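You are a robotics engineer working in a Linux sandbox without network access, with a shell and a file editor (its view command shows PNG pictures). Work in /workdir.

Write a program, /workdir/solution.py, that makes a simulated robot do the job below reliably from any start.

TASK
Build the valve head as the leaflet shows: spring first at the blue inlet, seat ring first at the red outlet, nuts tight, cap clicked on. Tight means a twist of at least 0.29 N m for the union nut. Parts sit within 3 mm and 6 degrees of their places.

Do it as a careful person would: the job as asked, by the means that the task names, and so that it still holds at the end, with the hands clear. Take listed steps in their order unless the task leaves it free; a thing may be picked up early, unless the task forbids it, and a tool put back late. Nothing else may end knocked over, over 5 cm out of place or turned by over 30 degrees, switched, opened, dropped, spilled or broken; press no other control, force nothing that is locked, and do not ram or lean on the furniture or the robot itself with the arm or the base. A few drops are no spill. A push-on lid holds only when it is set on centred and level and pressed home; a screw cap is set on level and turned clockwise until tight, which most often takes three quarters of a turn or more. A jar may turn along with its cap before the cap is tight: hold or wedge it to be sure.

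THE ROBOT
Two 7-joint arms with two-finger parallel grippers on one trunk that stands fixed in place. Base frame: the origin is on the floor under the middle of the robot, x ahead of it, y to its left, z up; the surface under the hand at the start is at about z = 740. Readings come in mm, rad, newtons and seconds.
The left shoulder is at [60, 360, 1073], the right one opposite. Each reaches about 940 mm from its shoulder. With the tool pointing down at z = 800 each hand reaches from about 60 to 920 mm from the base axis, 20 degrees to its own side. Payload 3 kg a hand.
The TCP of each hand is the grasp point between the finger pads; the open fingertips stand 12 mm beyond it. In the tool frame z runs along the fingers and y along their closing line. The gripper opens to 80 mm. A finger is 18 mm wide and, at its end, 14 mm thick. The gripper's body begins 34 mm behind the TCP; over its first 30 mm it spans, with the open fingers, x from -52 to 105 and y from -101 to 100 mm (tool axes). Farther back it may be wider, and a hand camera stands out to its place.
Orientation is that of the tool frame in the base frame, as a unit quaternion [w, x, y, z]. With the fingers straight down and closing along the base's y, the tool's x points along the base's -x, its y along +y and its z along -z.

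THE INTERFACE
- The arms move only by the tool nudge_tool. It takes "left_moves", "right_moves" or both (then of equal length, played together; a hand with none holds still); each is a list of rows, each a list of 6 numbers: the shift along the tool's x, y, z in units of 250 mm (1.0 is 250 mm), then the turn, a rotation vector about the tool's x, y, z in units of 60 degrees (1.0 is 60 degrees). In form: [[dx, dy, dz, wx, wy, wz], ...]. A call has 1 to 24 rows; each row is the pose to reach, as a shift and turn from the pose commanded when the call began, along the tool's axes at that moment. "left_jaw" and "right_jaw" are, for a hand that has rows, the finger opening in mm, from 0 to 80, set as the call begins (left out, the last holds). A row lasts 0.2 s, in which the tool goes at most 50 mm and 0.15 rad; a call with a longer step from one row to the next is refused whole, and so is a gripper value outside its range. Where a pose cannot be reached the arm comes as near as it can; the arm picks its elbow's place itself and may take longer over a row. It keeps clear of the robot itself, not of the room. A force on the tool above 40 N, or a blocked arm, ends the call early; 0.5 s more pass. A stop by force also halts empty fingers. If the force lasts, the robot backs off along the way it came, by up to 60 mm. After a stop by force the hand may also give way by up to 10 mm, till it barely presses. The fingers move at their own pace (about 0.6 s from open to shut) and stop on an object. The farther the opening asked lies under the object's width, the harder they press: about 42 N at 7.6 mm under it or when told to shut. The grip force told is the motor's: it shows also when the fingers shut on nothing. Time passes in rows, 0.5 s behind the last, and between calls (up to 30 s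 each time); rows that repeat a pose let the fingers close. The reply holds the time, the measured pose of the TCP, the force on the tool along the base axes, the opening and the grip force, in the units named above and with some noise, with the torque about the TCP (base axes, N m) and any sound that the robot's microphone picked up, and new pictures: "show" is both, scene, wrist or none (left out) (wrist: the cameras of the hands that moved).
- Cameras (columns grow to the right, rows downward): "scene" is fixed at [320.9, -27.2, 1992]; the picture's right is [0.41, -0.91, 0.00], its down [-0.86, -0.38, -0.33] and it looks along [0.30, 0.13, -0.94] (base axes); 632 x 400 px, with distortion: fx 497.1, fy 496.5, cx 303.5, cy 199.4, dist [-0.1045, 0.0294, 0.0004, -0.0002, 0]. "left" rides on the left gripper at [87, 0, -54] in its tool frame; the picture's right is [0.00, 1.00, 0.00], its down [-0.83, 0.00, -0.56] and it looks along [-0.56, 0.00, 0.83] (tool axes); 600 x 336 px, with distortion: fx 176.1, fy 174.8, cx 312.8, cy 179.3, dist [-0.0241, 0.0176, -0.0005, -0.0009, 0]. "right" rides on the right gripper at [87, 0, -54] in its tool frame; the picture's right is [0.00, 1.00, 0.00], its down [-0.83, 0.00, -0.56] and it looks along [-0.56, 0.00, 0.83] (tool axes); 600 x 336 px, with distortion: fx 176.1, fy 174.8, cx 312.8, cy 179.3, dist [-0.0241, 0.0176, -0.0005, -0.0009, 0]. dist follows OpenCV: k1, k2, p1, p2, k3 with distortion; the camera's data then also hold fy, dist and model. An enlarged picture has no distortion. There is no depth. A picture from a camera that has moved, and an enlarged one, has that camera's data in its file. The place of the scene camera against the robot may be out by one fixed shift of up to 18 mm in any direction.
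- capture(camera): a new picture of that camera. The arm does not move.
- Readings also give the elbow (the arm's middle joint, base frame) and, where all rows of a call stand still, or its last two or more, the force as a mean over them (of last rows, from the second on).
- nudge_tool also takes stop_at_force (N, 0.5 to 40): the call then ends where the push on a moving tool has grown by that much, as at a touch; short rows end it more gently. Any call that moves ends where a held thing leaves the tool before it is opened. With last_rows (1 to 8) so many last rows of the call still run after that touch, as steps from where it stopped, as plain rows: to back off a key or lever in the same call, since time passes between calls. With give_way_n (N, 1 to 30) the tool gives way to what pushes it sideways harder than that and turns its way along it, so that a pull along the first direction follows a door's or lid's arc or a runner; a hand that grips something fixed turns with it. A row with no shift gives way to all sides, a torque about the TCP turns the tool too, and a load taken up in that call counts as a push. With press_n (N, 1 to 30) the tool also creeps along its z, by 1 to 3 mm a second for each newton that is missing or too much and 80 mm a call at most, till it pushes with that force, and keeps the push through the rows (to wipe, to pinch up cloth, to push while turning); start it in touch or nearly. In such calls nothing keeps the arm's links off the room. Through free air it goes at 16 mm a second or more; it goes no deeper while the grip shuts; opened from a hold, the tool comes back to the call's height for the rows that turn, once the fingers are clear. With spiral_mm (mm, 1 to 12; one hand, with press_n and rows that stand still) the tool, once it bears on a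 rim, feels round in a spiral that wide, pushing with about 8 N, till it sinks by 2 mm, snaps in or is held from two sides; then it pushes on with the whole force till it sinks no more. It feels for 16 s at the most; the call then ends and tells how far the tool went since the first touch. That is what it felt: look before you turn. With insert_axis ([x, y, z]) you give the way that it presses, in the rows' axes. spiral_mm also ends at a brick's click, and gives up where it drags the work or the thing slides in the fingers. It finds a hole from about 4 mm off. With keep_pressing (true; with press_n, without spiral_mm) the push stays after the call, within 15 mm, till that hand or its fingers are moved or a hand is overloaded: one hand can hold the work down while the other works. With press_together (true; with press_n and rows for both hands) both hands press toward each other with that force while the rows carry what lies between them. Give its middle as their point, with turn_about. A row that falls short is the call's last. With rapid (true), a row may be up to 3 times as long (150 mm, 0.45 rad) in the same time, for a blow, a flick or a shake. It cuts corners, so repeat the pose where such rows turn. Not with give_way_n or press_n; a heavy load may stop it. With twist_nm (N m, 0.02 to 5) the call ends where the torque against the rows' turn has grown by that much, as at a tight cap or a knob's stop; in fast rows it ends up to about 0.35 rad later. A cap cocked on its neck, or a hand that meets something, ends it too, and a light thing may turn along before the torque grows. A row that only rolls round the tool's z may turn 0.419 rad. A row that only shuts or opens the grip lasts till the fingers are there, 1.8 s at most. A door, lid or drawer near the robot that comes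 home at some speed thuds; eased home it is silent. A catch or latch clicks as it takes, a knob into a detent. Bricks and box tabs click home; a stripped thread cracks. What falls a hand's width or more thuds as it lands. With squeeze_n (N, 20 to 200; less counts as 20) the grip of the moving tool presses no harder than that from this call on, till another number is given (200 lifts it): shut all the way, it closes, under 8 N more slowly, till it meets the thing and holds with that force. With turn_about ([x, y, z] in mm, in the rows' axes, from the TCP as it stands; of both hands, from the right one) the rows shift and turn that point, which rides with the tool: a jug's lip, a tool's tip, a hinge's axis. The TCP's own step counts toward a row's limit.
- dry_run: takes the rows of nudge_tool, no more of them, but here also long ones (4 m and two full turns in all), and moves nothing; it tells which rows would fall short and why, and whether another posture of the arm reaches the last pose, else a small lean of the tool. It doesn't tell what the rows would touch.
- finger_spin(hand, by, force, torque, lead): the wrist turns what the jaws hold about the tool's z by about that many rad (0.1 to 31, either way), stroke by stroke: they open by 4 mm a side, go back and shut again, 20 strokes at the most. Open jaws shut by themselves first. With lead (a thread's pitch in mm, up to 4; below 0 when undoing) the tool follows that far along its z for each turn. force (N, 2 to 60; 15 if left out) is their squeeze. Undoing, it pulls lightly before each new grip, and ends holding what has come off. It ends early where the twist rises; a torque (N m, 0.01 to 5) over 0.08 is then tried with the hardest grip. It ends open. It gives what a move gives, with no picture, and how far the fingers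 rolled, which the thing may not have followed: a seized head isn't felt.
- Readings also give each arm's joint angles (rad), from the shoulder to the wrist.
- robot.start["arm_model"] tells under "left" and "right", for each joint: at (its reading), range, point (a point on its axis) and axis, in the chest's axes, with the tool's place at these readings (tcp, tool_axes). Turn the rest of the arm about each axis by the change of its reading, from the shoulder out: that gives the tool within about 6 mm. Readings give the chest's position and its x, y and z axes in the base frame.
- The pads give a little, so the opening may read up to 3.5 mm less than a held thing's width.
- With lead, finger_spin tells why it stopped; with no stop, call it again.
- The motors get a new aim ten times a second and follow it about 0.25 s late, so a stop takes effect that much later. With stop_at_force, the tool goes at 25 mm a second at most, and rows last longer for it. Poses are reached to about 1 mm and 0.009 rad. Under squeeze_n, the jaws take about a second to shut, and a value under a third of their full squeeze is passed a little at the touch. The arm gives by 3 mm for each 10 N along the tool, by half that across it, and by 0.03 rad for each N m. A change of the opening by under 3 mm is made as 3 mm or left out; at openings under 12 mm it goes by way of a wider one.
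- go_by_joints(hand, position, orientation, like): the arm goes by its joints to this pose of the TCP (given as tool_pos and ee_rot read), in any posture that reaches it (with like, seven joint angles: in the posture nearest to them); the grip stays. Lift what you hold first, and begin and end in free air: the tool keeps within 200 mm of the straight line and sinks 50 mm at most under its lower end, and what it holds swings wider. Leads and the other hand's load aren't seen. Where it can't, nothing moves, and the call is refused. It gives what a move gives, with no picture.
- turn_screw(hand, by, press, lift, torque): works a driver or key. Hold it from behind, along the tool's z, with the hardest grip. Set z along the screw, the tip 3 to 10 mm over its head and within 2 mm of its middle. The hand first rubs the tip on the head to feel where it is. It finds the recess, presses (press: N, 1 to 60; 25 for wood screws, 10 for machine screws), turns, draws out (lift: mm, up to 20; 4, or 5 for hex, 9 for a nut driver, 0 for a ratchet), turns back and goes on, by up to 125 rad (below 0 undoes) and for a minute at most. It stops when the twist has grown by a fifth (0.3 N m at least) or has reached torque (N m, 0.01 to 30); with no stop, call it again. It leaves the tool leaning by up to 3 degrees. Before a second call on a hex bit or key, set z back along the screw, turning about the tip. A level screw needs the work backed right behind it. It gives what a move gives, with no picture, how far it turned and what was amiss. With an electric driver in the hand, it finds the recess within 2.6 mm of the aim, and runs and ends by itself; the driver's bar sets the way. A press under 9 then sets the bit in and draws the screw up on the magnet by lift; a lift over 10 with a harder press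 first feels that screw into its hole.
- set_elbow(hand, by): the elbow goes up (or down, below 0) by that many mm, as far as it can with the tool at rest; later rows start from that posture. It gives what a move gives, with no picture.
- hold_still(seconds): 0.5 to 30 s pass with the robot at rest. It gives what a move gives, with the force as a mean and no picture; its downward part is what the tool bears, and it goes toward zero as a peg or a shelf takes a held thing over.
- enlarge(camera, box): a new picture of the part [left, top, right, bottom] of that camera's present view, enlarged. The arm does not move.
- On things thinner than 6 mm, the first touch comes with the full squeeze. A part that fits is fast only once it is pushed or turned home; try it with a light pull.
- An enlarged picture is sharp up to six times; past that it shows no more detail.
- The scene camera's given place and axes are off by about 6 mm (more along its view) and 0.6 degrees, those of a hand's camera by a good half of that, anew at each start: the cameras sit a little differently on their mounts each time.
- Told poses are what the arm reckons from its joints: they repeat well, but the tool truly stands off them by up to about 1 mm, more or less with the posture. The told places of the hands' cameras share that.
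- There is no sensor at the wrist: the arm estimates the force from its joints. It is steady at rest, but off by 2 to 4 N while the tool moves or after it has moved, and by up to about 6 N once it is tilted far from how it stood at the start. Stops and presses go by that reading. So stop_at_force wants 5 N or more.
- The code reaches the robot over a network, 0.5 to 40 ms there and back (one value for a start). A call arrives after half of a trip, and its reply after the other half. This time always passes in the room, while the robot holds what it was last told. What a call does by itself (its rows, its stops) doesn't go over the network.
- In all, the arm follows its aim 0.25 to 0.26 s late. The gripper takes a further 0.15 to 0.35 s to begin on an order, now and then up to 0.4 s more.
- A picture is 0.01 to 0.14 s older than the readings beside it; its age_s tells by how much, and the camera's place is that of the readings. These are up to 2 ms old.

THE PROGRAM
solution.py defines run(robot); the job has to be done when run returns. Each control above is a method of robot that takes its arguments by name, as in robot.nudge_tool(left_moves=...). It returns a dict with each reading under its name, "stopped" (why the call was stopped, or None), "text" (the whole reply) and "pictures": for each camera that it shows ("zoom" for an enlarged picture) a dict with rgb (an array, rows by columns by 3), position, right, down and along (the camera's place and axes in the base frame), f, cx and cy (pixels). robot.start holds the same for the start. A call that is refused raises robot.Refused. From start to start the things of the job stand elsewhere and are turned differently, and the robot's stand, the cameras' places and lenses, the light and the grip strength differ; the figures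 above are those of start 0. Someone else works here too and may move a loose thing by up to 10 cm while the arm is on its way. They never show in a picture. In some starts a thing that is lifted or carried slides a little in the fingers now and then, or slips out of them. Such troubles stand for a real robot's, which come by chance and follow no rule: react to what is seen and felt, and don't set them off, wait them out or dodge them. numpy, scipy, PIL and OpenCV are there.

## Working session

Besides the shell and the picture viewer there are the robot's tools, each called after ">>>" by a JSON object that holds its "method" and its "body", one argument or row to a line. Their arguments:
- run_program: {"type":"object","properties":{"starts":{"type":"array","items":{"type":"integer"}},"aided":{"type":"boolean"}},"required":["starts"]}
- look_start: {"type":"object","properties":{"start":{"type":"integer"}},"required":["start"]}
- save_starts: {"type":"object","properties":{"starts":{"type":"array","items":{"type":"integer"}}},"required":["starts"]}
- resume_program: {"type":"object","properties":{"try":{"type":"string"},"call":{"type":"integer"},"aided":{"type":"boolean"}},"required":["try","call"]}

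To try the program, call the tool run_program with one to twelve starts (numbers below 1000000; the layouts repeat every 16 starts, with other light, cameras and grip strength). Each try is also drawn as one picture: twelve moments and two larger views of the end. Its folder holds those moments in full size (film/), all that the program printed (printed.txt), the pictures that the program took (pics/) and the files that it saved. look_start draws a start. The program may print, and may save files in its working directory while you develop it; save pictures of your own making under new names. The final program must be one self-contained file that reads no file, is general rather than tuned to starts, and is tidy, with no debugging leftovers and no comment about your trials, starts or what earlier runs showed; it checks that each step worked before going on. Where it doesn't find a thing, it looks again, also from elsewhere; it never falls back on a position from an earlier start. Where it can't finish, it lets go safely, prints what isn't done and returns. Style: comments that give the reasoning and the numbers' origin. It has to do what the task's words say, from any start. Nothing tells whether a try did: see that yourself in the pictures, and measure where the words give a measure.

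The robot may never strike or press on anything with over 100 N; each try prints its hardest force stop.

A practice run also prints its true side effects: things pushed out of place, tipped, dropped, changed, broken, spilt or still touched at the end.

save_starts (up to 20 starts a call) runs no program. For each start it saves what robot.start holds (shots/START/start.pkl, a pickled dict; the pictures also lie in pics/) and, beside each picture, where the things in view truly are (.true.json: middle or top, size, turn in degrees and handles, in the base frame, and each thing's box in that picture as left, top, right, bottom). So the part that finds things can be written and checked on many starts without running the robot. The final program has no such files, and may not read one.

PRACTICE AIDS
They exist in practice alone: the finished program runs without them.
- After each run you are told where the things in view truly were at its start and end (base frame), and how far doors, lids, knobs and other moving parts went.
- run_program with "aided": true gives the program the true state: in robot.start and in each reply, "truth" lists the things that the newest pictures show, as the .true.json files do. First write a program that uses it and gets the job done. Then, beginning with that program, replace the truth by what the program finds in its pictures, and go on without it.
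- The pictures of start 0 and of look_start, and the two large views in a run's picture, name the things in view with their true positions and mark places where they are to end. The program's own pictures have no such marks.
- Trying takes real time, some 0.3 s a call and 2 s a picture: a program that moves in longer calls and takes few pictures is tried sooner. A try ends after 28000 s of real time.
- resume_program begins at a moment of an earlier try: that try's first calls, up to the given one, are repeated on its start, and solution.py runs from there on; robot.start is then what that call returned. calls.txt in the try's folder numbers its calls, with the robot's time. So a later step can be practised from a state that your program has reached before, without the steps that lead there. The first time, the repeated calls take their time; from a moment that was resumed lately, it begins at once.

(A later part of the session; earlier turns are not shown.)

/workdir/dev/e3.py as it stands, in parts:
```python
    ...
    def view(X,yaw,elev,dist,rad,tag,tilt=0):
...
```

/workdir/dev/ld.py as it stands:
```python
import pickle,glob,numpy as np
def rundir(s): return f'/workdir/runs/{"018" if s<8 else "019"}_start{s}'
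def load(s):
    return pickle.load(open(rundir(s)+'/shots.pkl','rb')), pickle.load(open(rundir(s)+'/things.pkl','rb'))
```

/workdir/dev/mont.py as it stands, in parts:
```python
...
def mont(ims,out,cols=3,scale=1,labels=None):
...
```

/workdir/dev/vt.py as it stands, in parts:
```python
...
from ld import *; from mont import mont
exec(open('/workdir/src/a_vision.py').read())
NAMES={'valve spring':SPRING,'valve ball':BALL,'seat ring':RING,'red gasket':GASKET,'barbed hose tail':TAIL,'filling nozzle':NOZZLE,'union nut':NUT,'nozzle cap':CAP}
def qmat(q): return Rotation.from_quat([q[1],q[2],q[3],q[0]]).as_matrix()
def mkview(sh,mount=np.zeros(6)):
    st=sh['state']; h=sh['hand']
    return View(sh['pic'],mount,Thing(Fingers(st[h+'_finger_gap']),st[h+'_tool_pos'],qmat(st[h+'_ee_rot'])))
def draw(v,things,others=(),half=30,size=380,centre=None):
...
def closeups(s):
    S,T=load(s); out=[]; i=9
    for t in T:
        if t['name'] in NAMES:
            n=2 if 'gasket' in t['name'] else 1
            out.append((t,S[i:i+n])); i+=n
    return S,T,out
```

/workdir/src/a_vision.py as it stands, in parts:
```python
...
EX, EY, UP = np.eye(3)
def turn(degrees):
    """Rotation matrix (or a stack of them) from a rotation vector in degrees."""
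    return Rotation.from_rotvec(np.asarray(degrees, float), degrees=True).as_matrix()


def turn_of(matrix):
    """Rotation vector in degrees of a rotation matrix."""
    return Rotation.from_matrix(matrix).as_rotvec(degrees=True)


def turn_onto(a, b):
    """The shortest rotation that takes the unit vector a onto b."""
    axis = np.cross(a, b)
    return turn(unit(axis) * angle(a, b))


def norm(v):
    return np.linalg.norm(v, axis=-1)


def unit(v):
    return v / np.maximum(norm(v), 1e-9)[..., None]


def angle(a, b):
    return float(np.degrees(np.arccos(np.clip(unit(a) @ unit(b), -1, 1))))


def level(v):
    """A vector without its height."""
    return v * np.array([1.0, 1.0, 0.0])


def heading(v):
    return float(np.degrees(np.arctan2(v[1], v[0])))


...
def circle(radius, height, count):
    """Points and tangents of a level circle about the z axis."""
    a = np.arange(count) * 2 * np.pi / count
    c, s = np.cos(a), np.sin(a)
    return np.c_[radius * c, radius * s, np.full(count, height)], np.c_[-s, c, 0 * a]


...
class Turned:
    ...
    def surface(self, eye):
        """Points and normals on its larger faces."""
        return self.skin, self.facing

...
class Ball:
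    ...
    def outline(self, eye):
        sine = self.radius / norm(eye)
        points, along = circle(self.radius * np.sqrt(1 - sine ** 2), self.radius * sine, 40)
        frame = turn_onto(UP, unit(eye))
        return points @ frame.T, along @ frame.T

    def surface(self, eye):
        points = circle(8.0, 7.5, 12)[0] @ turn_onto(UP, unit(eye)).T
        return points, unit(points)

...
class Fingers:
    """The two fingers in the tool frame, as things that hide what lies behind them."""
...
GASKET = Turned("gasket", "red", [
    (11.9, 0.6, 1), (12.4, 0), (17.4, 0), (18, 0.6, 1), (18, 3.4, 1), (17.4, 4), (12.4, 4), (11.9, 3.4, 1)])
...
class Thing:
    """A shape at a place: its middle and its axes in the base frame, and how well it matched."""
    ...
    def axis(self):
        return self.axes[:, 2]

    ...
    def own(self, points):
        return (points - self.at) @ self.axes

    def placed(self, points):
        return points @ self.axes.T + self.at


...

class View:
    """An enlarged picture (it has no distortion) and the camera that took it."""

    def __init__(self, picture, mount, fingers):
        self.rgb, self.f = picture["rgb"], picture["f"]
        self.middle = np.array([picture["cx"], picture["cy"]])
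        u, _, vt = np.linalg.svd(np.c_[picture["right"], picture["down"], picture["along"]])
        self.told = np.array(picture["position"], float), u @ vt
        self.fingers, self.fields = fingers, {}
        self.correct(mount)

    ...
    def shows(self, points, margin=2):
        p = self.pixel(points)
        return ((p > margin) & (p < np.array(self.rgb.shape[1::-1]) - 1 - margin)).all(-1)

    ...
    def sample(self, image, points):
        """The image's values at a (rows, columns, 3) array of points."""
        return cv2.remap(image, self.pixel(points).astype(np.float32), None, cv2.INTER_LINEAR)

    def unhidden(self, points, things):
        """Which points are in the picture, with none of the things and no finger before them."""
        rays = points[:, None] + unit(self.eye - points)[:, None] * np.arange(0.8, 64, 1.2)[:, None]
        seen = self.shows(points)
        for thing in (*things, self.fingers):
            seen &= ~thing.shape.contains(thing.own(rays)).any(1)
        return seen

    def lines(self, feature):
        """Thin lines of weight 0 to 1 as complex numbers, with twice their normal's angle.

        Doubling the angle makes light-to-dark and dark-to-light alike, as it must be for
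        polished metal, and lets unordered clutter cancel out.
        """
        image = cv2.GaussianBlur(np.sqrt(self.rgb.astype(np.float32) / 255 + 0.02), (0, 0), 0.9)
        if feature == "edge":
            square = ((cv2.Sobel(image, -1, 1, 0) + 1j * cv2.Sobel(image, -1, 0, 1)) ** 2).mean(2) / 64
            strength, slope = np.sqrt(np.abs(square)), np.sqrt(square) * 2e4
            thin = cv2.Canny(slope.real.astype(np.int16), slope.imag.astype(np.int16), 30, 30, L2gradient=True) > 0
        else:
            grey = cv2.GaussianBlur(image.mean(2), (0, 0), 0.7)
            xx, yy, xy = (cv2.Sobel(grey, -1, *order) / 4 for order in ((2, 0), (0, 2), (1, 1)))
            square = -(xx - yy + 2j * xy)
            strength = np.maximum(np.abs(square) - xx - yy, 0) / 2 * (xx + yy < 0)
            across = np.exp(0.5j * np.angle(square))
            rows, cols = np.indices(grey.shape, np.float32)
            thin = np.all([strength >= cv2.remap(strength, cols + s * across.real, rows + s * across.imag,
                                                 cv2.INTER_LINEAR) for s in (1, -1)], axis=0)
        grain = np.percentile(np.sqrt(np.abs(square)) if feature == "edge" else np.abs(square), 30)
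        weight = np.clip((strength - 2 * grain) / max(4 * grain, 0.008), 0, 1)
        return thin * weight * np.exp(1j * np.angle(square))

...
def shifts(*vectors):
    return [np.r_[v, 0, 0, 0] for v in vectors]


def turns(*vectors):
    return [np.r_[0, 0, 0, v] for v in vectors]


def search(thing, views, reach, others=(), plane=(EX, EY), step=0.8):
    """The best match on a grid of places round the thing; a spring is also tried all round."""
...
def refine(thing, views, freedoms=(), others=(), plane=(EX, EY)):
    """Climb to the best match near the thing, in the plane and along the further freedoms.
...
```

View /workdir/pics/m.png

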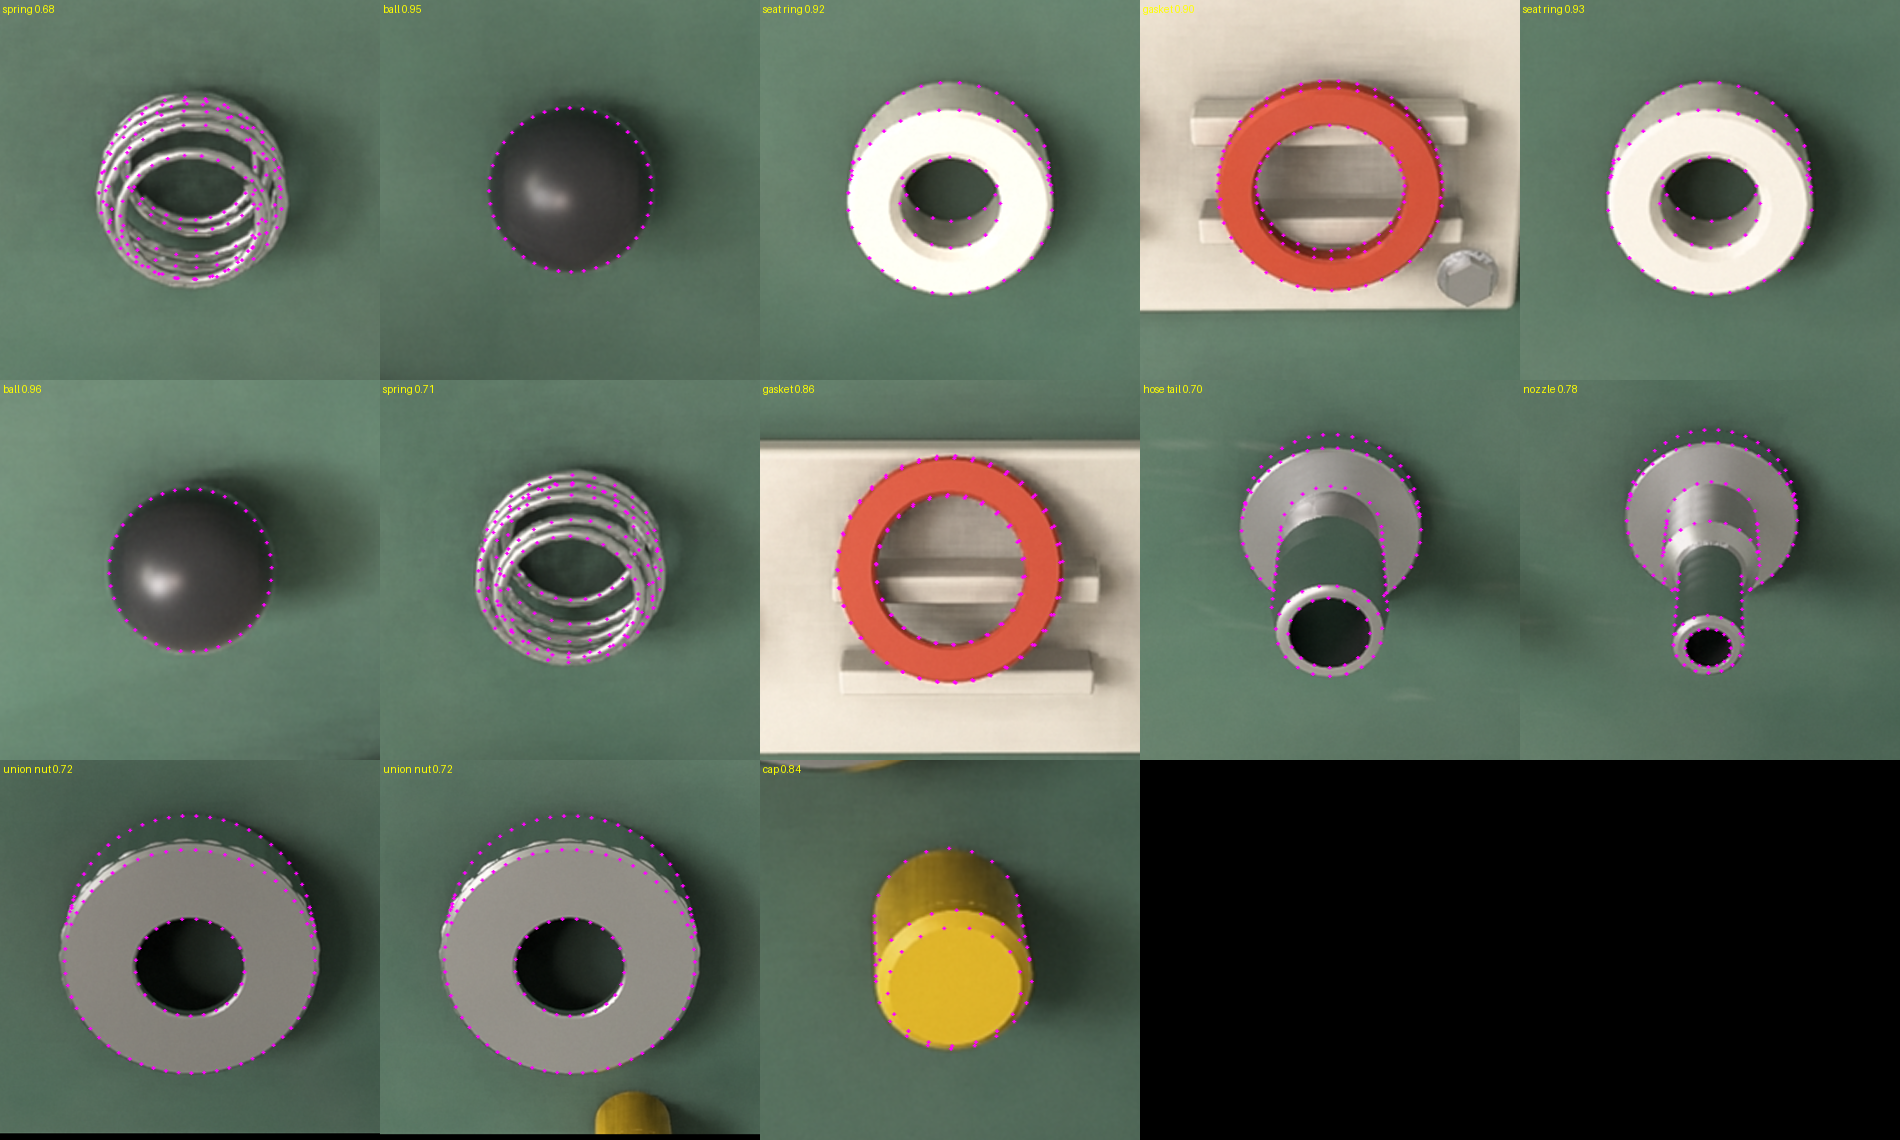

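```bash
cd /workdir; cat > dev/t2.py <<'EOF'
from vt import *
import collections
st=collections.defaultdict(list); fits={}; dz=collections.defaultdict(list)
def chroma(c): c=np.log(np.asarray(c,float)+4); return np.stack([c[...,0]-c[...,1],c[...,2]-c[...,1],c[...,1]],-1)
for s in range(16):
    S,T,C=closeups(s)
    mat=np.median(chroma(S[4]['pic']['rgb']).reshape(-1,3),0)
    ms=np.array([np.median(chroma(x['pic']['rgb']).reshape(-1,3),0) for x in S[:9]])
    print(s,mat.round(2),ms.std(0).round(3))
    offs=[]
    for t,sh in C:
        v=mkview(sh[0]); shp=NAMES[t['name']]
        th=search(Thing(shp,t['centre']),[v],11); ray=unit(th.at-v.eye)
        th=refine(th,[v],shifts(3*ray)+(turns(8*EX,8*EY) if shp is GASKET else []))
        offs.append((shp.name,(th.at-t['centre'])[2],th.score))
        p,n=shp.surface(th.own(v.eye)); p=th.placed(p); n=n@th.axes.T
        k=v.unhidden(p,[th])&((unit(v.eye-p)*n).sum(1)>0.3)
        if shp.colour=='metal': k&=n[:,2]>0.8
        m=np.median(chroma(v.rgb).reshape(-1,3),0)
        st[shp.name].append(chroma(v.sample(v.rgb,p[k][None])[0])-np.r_[mat[:2],m[2]])
    md=np.median([o[1] for o in offs])
    for n,z,sc in offs: dz[n].append((z-md,sc))
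for k,v in st.items():
    v=np.vstack(v); print(k,len(v),np.percentile(v,[2,10,50,90,98],axis=0).T.round(2).tolist())
for k,v in dz.items(): v=np.array(v); print(k,'dz',np.median(v[:,0]).round(2),v[:,0].std().round(2),'score',np.percentile(v[:,1],[0,10,50]).round(2))
EOF
cd dev; time python t2.py
```

```text
0 [-0.29 -0.05  4.87] [0.005 0.003 0.048]
1 [-0.26 -0.12  4.94] [0.006 0.003 0.044]
2 [-0.25 -0.1   4.9 ] [0.006 0.002 0.041]
3 [-0.28 -0.13  4.96] [0.007 0.003 0.061]
4 [-0.28 -0.11  4.95] [0.005 0.002 0.035]
5 [-0.23 -0.16  4.85] [0.006 0.002 0.051]
6 [-0.27 -0.13  4.86] [0.004 0.002 0.038]
7 [-0.28 -0.12  4.93] [0.004 0.003 0.078]
8 [-0.33 -0.15  4.89] [0.005 0.002 0.051]
9 [-0.25 -0.11  4.98] [0.004 0.003 0.103]
10 [-0.25 -0.14  4.84] [0.005 0.003 0.062]
11 [-0.27 -0.09  4.99] [0.004 0.002 0.056]
12 [-0.3  -0.05  4.91] [0.008 0.002 0.074]
13 [-0.28 -0.07  4.86] [0.006 0.003 0.038]
14 [-0.27 -0.14  4.95] [0.005 0.003 0.038]
15 [-0.26 -0.12  4.87] [0.006 0.003 0.045]
spring 1088 [[0.18, 0.21, 0.25, 0.27, 0.29], [0.06, 0.08, 0.1, 0.12, 0.14], [-0.21, -0.05, 0.22, 0.58, 0.67]]
ball 384 [[0.1, 0.16, 0.23, 0.26, 0.28], [-0.01, 0.09, 0.13, 0.15, 0.17], [-1.41, -1.14, -0.83, -0.58, -0.53]]
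seat ring 555 [[0.19, 0.24, 0.27, 0.3, 0.33], [0.0, 0.03, 0.09, 0.12, 0.14], [-0.36, -0.14, 0.62, 0.7, 0.76]]
gasket 384 [[1.05, 1.08, 1.12, 1.16, 1.17], [-0.2, -0.19, -0.16, -0.12, -0.11], [-0.56, -0.51, -0.39, -0.29, -0.26]]
hose tail 143 [[0.25, 0.25, 0.26, 0.27, 0.27], [0.09, 0.1, 0.11, 0.13, 0.14], [0.0, 0.05, 0.2, 0.34, 0.39]]
nozzle 144 [[0.23, 0.24, 0.26, 0.27, 0.28], [0.09, 0.09, 0.11, 0.13, 0.14], [0.05, 0.08, 0.24, 0.4, 0.47]]
union nut 384 [[0.24, 0.25, 0.26, 0.27, 0.28], [0.08, 0.09, 0.1, 0.11, 0.12], [0.16, 0.19, 0.22, 0.28, 0.31]]
cap 241 [[0.3, 0.35, 0.43, 0.46, 0.46], [-1.26, -1.23, -1.1, -0.89, -0.76], [-0.41, 0.01, 0.47, 0.52, 0.54]]
spring dz 0.69 1.03 score [0.55 0.58 0.68]
ball dz -5.49 0.95 score [0.85 0.9  0.92]
seat ring dz 0.28 0.45 score [0.85 0.88 0.92]
gasket dz 0.26 1.85 score [0.52 0.83 0.9 ]
hose tail dz 0.24 0.36 score [0.62 0.67 0.75]
nozzle dz -0.28 0.37 score [0.63 0.73 0.79]
union nut dz -0.54 0.76 score [0.63 0.65 0.73]
cap dz 0.44 0.39 score [0.81 0.82 0.86]
real	0m12.830s
user	0m13.092s
sys	0m0.324s
```

```bash
cd /workdir; python - <<'EOF'
import re
s=open('src/a_vision.py').read()
s=s.replace('''        sine = self.radius / norm(eye)
        points, along = circle(self.radius * np.sqrt(1 - sine ** 2), self.radius * sine, 40)
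''','''        points, along = circle(10.7, 1.0, 40)       # its dark outline looks 0.3 mm smaller than it is
''')
s=s.replace('''    def lines(self, feature):''','''    def paint(self, colour, mat):
        """Mask of the pixels of that colour, judged against the mat's tint in this camera."""
        if colour not in self.fields:
            shade = tint(self.rgb)
            red, blue = np.moveaxis(shade[..., :2] - mat + MAT_TINT, 2, 0)
            is_mat = np.hypot(red - MAT_TINT[0], blue - MAT_TINT[1]) < 0.13
            light = shade[..., 2] - np.median(shade[..., 2][is_mat] if is_mat.mean() > 0.05 else shade[..., 2])
            grey = (np.hypot(red, blue) < 0.2) & ~is_mat
            masks = dict(mat=is_mat, metal=grey & (light > -0.5), wire=grey, white=grey & (light > 0.3),
                         dark=grey & (light < -0.35), red=(red > 0.5) & (red > -blue),
                         yellow=(blue < -0.6) & (red < 0.45), blue=(blue > 0.3) & (red < -0.2))
            self.fields.update({name: mask.astype(np.float32) for name, mask in masks.items()})
        return self.fields[colour]

    def lines(self, feature):''')
s=s.replace('''class View:
''','''MAT_TINT = np.array([-0.26, -0.11])     # log(R/G) and log(B/G) of the green mat, less those of grey


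def tint(rgb):
    """log(R/G), log(B/G) and log(G): a colour cast or the exposure only shifts these."""
    r, g, b = np.moveaxis(np.log(cv2.GaussianBlur(rgb.astype(np.float32), (0, 0), 0.8) + 4), 2, 0)
    return np.dstack([r - g, b - g, g])


class View:
''')
open('src/a_vision.py','w').write(s)
EOF
cat > src/b_robot.py <<'EOF'


# ---------------------------------------------------------------- the hands

DOWN = np.diag([-1.0, 1.0, -1.0])       # fingers down, closing along y, camera toward the robot
TIP = 12.0                              # the fingertips stand this far beyond the TCP
CAMERA = np.array([87.0, 0.0, -54.0])


def posture(yaw, pitch=0.0):
    """The tool's axes, closing line level. A positive pitch lowers the camera's side."""
    return turn(UP * yaw) @ turn(-EY * pitch) @ DOWN


def slab(xs, ys, zs):
    """Points 5 mm apart over a box given as (from, to) along each axis."""
    return np.array(list(itertools.product(*(np.linspace(a, b, int((b - a) / 5) + 1) for a, b in (xs, ys, zs)))))


# What of the hand can meet something from above or from the side, in the tool frame: the
# gripper's bar, its box, the camera with its bracket, and the wrist.
HULL = np.vstack([slab((-22, 22), (-101, 101), (-34, -34)), slab((-33, 33), (-102, 102), (-60, -60)),
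                  slab((-53, -33), (-18, 18), (-45, -45)), slab((-53, -53), (-18, 18), (-90, -50)),
                  slab((66, 106), (-17, 17), (-38, -38)), slab((108, 108), (-17, 17), (-75, -40)),
                  slab((33, 66), (-10, 10), (-70, -70)), *(circle(r, z, 40)[0] for r, z in ((55, -120), (75, -200)))])


def fingers(gap):
    """Points on the fingertips and, wider, on the fingers' backs."""
    one = np.vstack([slab((-9, 9), (0, 15), (TIP, TIP)), slab((-10, 10), (16, 26), (-15, -15))]) + EY * gap / 2
    return np.vstack([one, one * [1, -1, 1]])


class Rig:
    """The robot, its newest readings and the sounds it has heard."""

    def __init__(self, robot):
        self.robot, self.reading, self.heard = robot, robot.start, ""

    def call(self, name, **arguments):
        reply = getattr(self.robot, name)(**arguments)
        if "left_tool_pos" in reply:
            self.reading = reply
        self.heard += "".join(line for line in reply["text"].splitlines() if line.startswith("heard"))
        return reply


class Hand:
    """One arm with its gripper and camera."""

    def __init__(self, rig, side):
        self.rig, self.side = rig, side
        self.sign = 1 if side == "left" else -1
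        self.shoulder = np.array([60.0, 360.0 * self.sign, 1073.0])
        self.aim = self.at, self.axes       # the commanded pose, from which rows are reckoned
        picture = rig.robot.start["pictures"][side]
        self.lens = picture["f"], np.array([picture["cx"], picture["cy"]]), np.array(picture["rgb"].shape[1::-1])
        self.camera_axes = self.axes.T @ np.c_[picture["right"], picture["down"], picture["along"]]
        self.mount, self.calibrated = np.zeros(6), False

    def read(self, name):
        return np.array(self.rig.reading[f"{self.side}_{name}"], float)

    @property
    def at(self):
        return self.read("tool_pos")

    @property
    def axes(self):
        return Rotation.from_quat(np.roll(self.read("ee_rot"), -1)).as_matrix()

    @property
    def gap(self):
        return float(self.read("finger_gap"))

    # The last joint stands at about (yaw - bearing from the shoulder), mirrored for the right
    # arm, and runs from -209 to 119 degrees. Paths are laid in that angle so as never to wrap.
    def split(self, at, axes):
        """A tool orientation as the last joint's angle and a lean (a level rotation vector)."""
        lean = turn_onto(-UP, axes[:, 2])
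        roll = self.sign * (heading(-lean.T @ axes[:, 0]) - heading(at - self.shoulder))
        return (roll + 225) % 360 - 225, turn_of(lean)

    def join(self, at, roll, lean):
        return turn(lean) @ posture(self.sign * roll + heading(at - self.shoulder))

    def reaches(self, at, axes):
        """From the arm's links: the wrist lies 207 mm behind the TCP and 88 mm to the side,
        and at most 719 mm from the shoulder. Some 10 mm and 20 degrees are kept in hand."""
        z = axes[:, 2]
        flange = at - 207 * z - self.shoulder
        wrist = flange - 88 * unit(flange - (flange @ z) * z)
        return 230 < norm(wrist) < 708 and -188 < self.split(at, axes)[0] < 98

    def line(self, start, end, step=45.0, turn_step=8.0):
        """The poses of a straight move, one to a row."""
        (roll0, lean0), (roll1, lean1) = self.split(*start), self.split(*end)
        swing = abs(roll1 - roll0) + norm(lean1 - lean0) + angle(level(start[0] - self.shoulder),
                                                                 level(end[0] - self.shoulder))
        count = int(max(norm(end[0] - start[0]) / step, swing / turn_step)) + 1
        poses = []
        for share in np.arange(1, count + 1) / count:
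            at = start[0] + share * (end[0] - start[0])
            poses.append((at, self.join(at, roll0 + share * (roll1 - roll0), lean0 + share * (lean1 - lean0))))
        return poses

    def play(self, poses, trust=0.3, jaw=None, **options):
        """Run through the poses; False if the move was stopped.

        The commanded pose is not told, so it is reckoned, and drawn toward the measured one by
        the share `trust`. In touch that is 0, or the arm's give would be asked for again and again.
        """
        if jaw is not None:
            options[f"{self.side}_jaw"] = float(jaw)
        for first in range(0, len(poses), 24):
            (at, axes), part = self.aim, poses[first:first + 24]
            rows = [np.r_[(p - at) @ axes / 250, turn_of(axes.T @ r) / 60].tolist() for p, r in part]
            reply = self.rig.call("nudge_tool", **{f"{self.side}_moves": rows}, **options)
            if reply["stopped"]:
                self.aim = self.at, self.axes
                return False
            at, axes = part[-1]
            self.aim = at + trust * (self.at - at), turn(trust * turn_of(self.axes @ axes.T)) @ axes
        return True

    def move(self, at, axes=None, step=45.0, turn_step=8.0, **options):
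        """A straight move, with one more row to come to rest in."""
        poses = self.line(self.aim, (at, self.aim[1] if axes is None else axes), step, turn_step)
        return self.play(poses + poses[-1:], **options)

    def feel(self, at, axes=None, step=4.0, force=7.0, trust=0.3):
        """A slow move that ends at a touch (the force reading is off by up to 4 N while moving)."""
        return self.move(at, axes, step, trust=trust, stop_at_force=force)

    def settle(self, at, axes, within=0.45):
        """Joint friction leaves the tool up to 1 mm off its aim: correct that in small moves."""
        for _ in range(6):
            if norm(level(at - self.at)) < within and abs(at[2] - self.at[2]) < within:
                break
            self.move(at, axes, trust=0.6)

    def open(self, gap):
        self.play([self.aim] * 2, trust=0, jaw=gap)

    def shut(self, force):
        """Close with that force and wait till the fingers stand."""
        for _ in range(4):
            self.play([self.aim] * 2, trust=0, jaw=0, squeeze_n=force)
            if self.read("grip_force") > 10:
                break

    def look(self, point, radius):
        """An enlarged picture that takes in `radius` mm round the point."""
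        f, middle, size = self.lens
        q = ((point - self.at) @ self.axes - CAMERA) @ self.camera_axes
        half = np.array([1.8, 1.0]) * np.clip(f * radius * norm(q) / q[2] ** 2, 28, size[1] / 2.1)
        centre = np.clip(middle + f * q[:2] / q[2], half, size - half)
        reply = self.rig.call("enlarge", camera=self.side, box=np.r_[centre - half, centre + half].tolist())
        return View(reply["pictures"]["zoom"], self.mount, Thing(Fingers(self.gap), self.at, self.axes))


def viewpoint(target, axes, distance, slant):
    """Where the TCP must be for the camera to see the target `slant` degrees off the fingers'
    direction. The picture is free from -9 degrees to 47, where the fingertips begin."""
    return target - axes @ (CAMERA + distance * (turn(-EY * slant) @ UP))
EOF
cat > src/c_bench.py <<'EOF'


# ---------------------------------------------------------------- the bench

class Bench:
    """What is known of the bench: its height, its free mat, and the things on it."""
    CORNER, CELL, SIZE = np.array([200.0, -500.0]), 2.0, (500, 700)

    def __init__(self):
        self.top = 740.0        # as told, till a fingertip has measured it
        self.mat = {}           # the mat's tint, by camera
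        self.loose, self.ports, self.fitted = [], {}, {"blue": [], "red": []}
        self.places = np.dstack(np.meshgrid(*map(np.arange, self.SIZE), indexing="ij")) * self.CELL + self.CORNER

    def cell(self, points):
        index = np.round((points[..., :2] - self.CORNER) / self.CELL).astype(int)
        return tuple(np.moveaxis(index.clip(0, np.array(self.SIZE) - 1), -1, 0))

    def from_above(self, views, colour, height):
        """For each cell at that height over the bench: how many views show it, and how many in that colour."""
        points = np.dstack([self.places, np.full(self.SIZE, self.top + height)])
        return (sum(view.shows(points) for view in views),
                sum(view.sample(view.paint(colour), points) for view in views))

    def chart(self, views):
        """Mark what is not mat. Areas broader than any part are the leaflets and the walls."""
        free = self.from_above(views, "mat", 0)[1] > 0.6
        free = cv2.morphologyEx(free.astype(np.uint8), cv2.MORPH_OPEN, np.ones((3, 3))) > 0
        broad = cv2.morphologyEx((~free).astype(np.uint8), cv2.MORPH_OPEN, np.ones((45, 45))) > 0
        # Before the bench's front edge there is only air. A leaflet leans back from its foot by
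        # about 25 degrees, so a broad thing is taken to rise by 2.4 mm for each mm behind its front.
        behind_edge = (np.cumsum(free, 0) > 20) | (free.sum(0) <= 20)
        self.tall = np.cumsum(broad & behind_edge, 0) * self.CELL * 2.4 * broad
        self.broad, self.clutter = broad, ~free & ~broad
EOF
python - <<'EOF'
s=open('/workdir/src/a_vision.py').read()
s=s.replace("def paint(self, colour, mat):","def paint(self, colour):").replace("shade[..., :2] - mat + MAT_TINT","shade[..., :2] - self.mat + MAT_TINT")
s=s.replace("def __init__(self, picture, mount, fingers):","def __init__(self, picture, mount, mat, fingers):").replace("self.fingers, self.fields = fingers, {}","self.mat, self.fingers, self.fields = mat, fingers, {}")
open('/workdir/src/a_vision.py','w').write(s)
s=open('/workdir/src/b_robot.py').read()
s=s.replace("self.mount, self.calibrated = np.zeros(6), False","self.mount, self.mat, self.calibrated = np.zeros(6), MAT_TINT, False").replace('self.mount, Thing(Fingers','self.mount, self.mat, Thing(Fingers')
open('/workdir/src/b_robot.py','w').write(s)
s=open('/workdir/dev/vt.py').read()
s=s.replace("def mkview(sh,mount=np.zeros(6)):","def mkview(sh,mount=np.zeros(6),mat=MAT_TINT):").replace("View(sh['pic'],mount,","View(sh['pic'],mount,mat,")
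s=s.replace("exec(open('/workdir/src/a_vision.py').read())","for f in sorted(glob.glob('/workdir/src/[a-y]_*.py')): exec(compile(open(f).read(),f,'exec'))")
open('/workdir/dev/vt.py','w').write(s)
EOF
cat > dev/t3.py <<'EOF'
from vt import *
ims=[]
for s in range(0,16,2):
    S,T,C=closeups(s); V=[mkview(x) for x in S[:9]]
    mat=np.median([np.median(tint(v.rgb)[...,:2].reshape(-1,2),0) for v in V],0)
    for v in V: v.mat=mat
    b=Bench(); t0=time.time(); b.chart(V); print(time.time()-t0)
    im=np.zeros((*b.SIZE,3),np.uint8); im[...,1]=120*~b.broad; im[b.clutter]=255; im[...,0][b.broad]=np.clip(b.tall[b.broad],0,255); im[...,2][b.broad]=80
    ims.append(im[::-1,::-1].copy())
mont(ims,'/workdir/pics/m.png',4,0.7)
EOF
cd dev; python t3.py
```

```text
0.3665578365325928
0.3125283718109131
0.3009464740753174
0.30037713050842285
0.2863943576812744
0.28656983375549316
0.2910928726196289
0.28090810775756836
```

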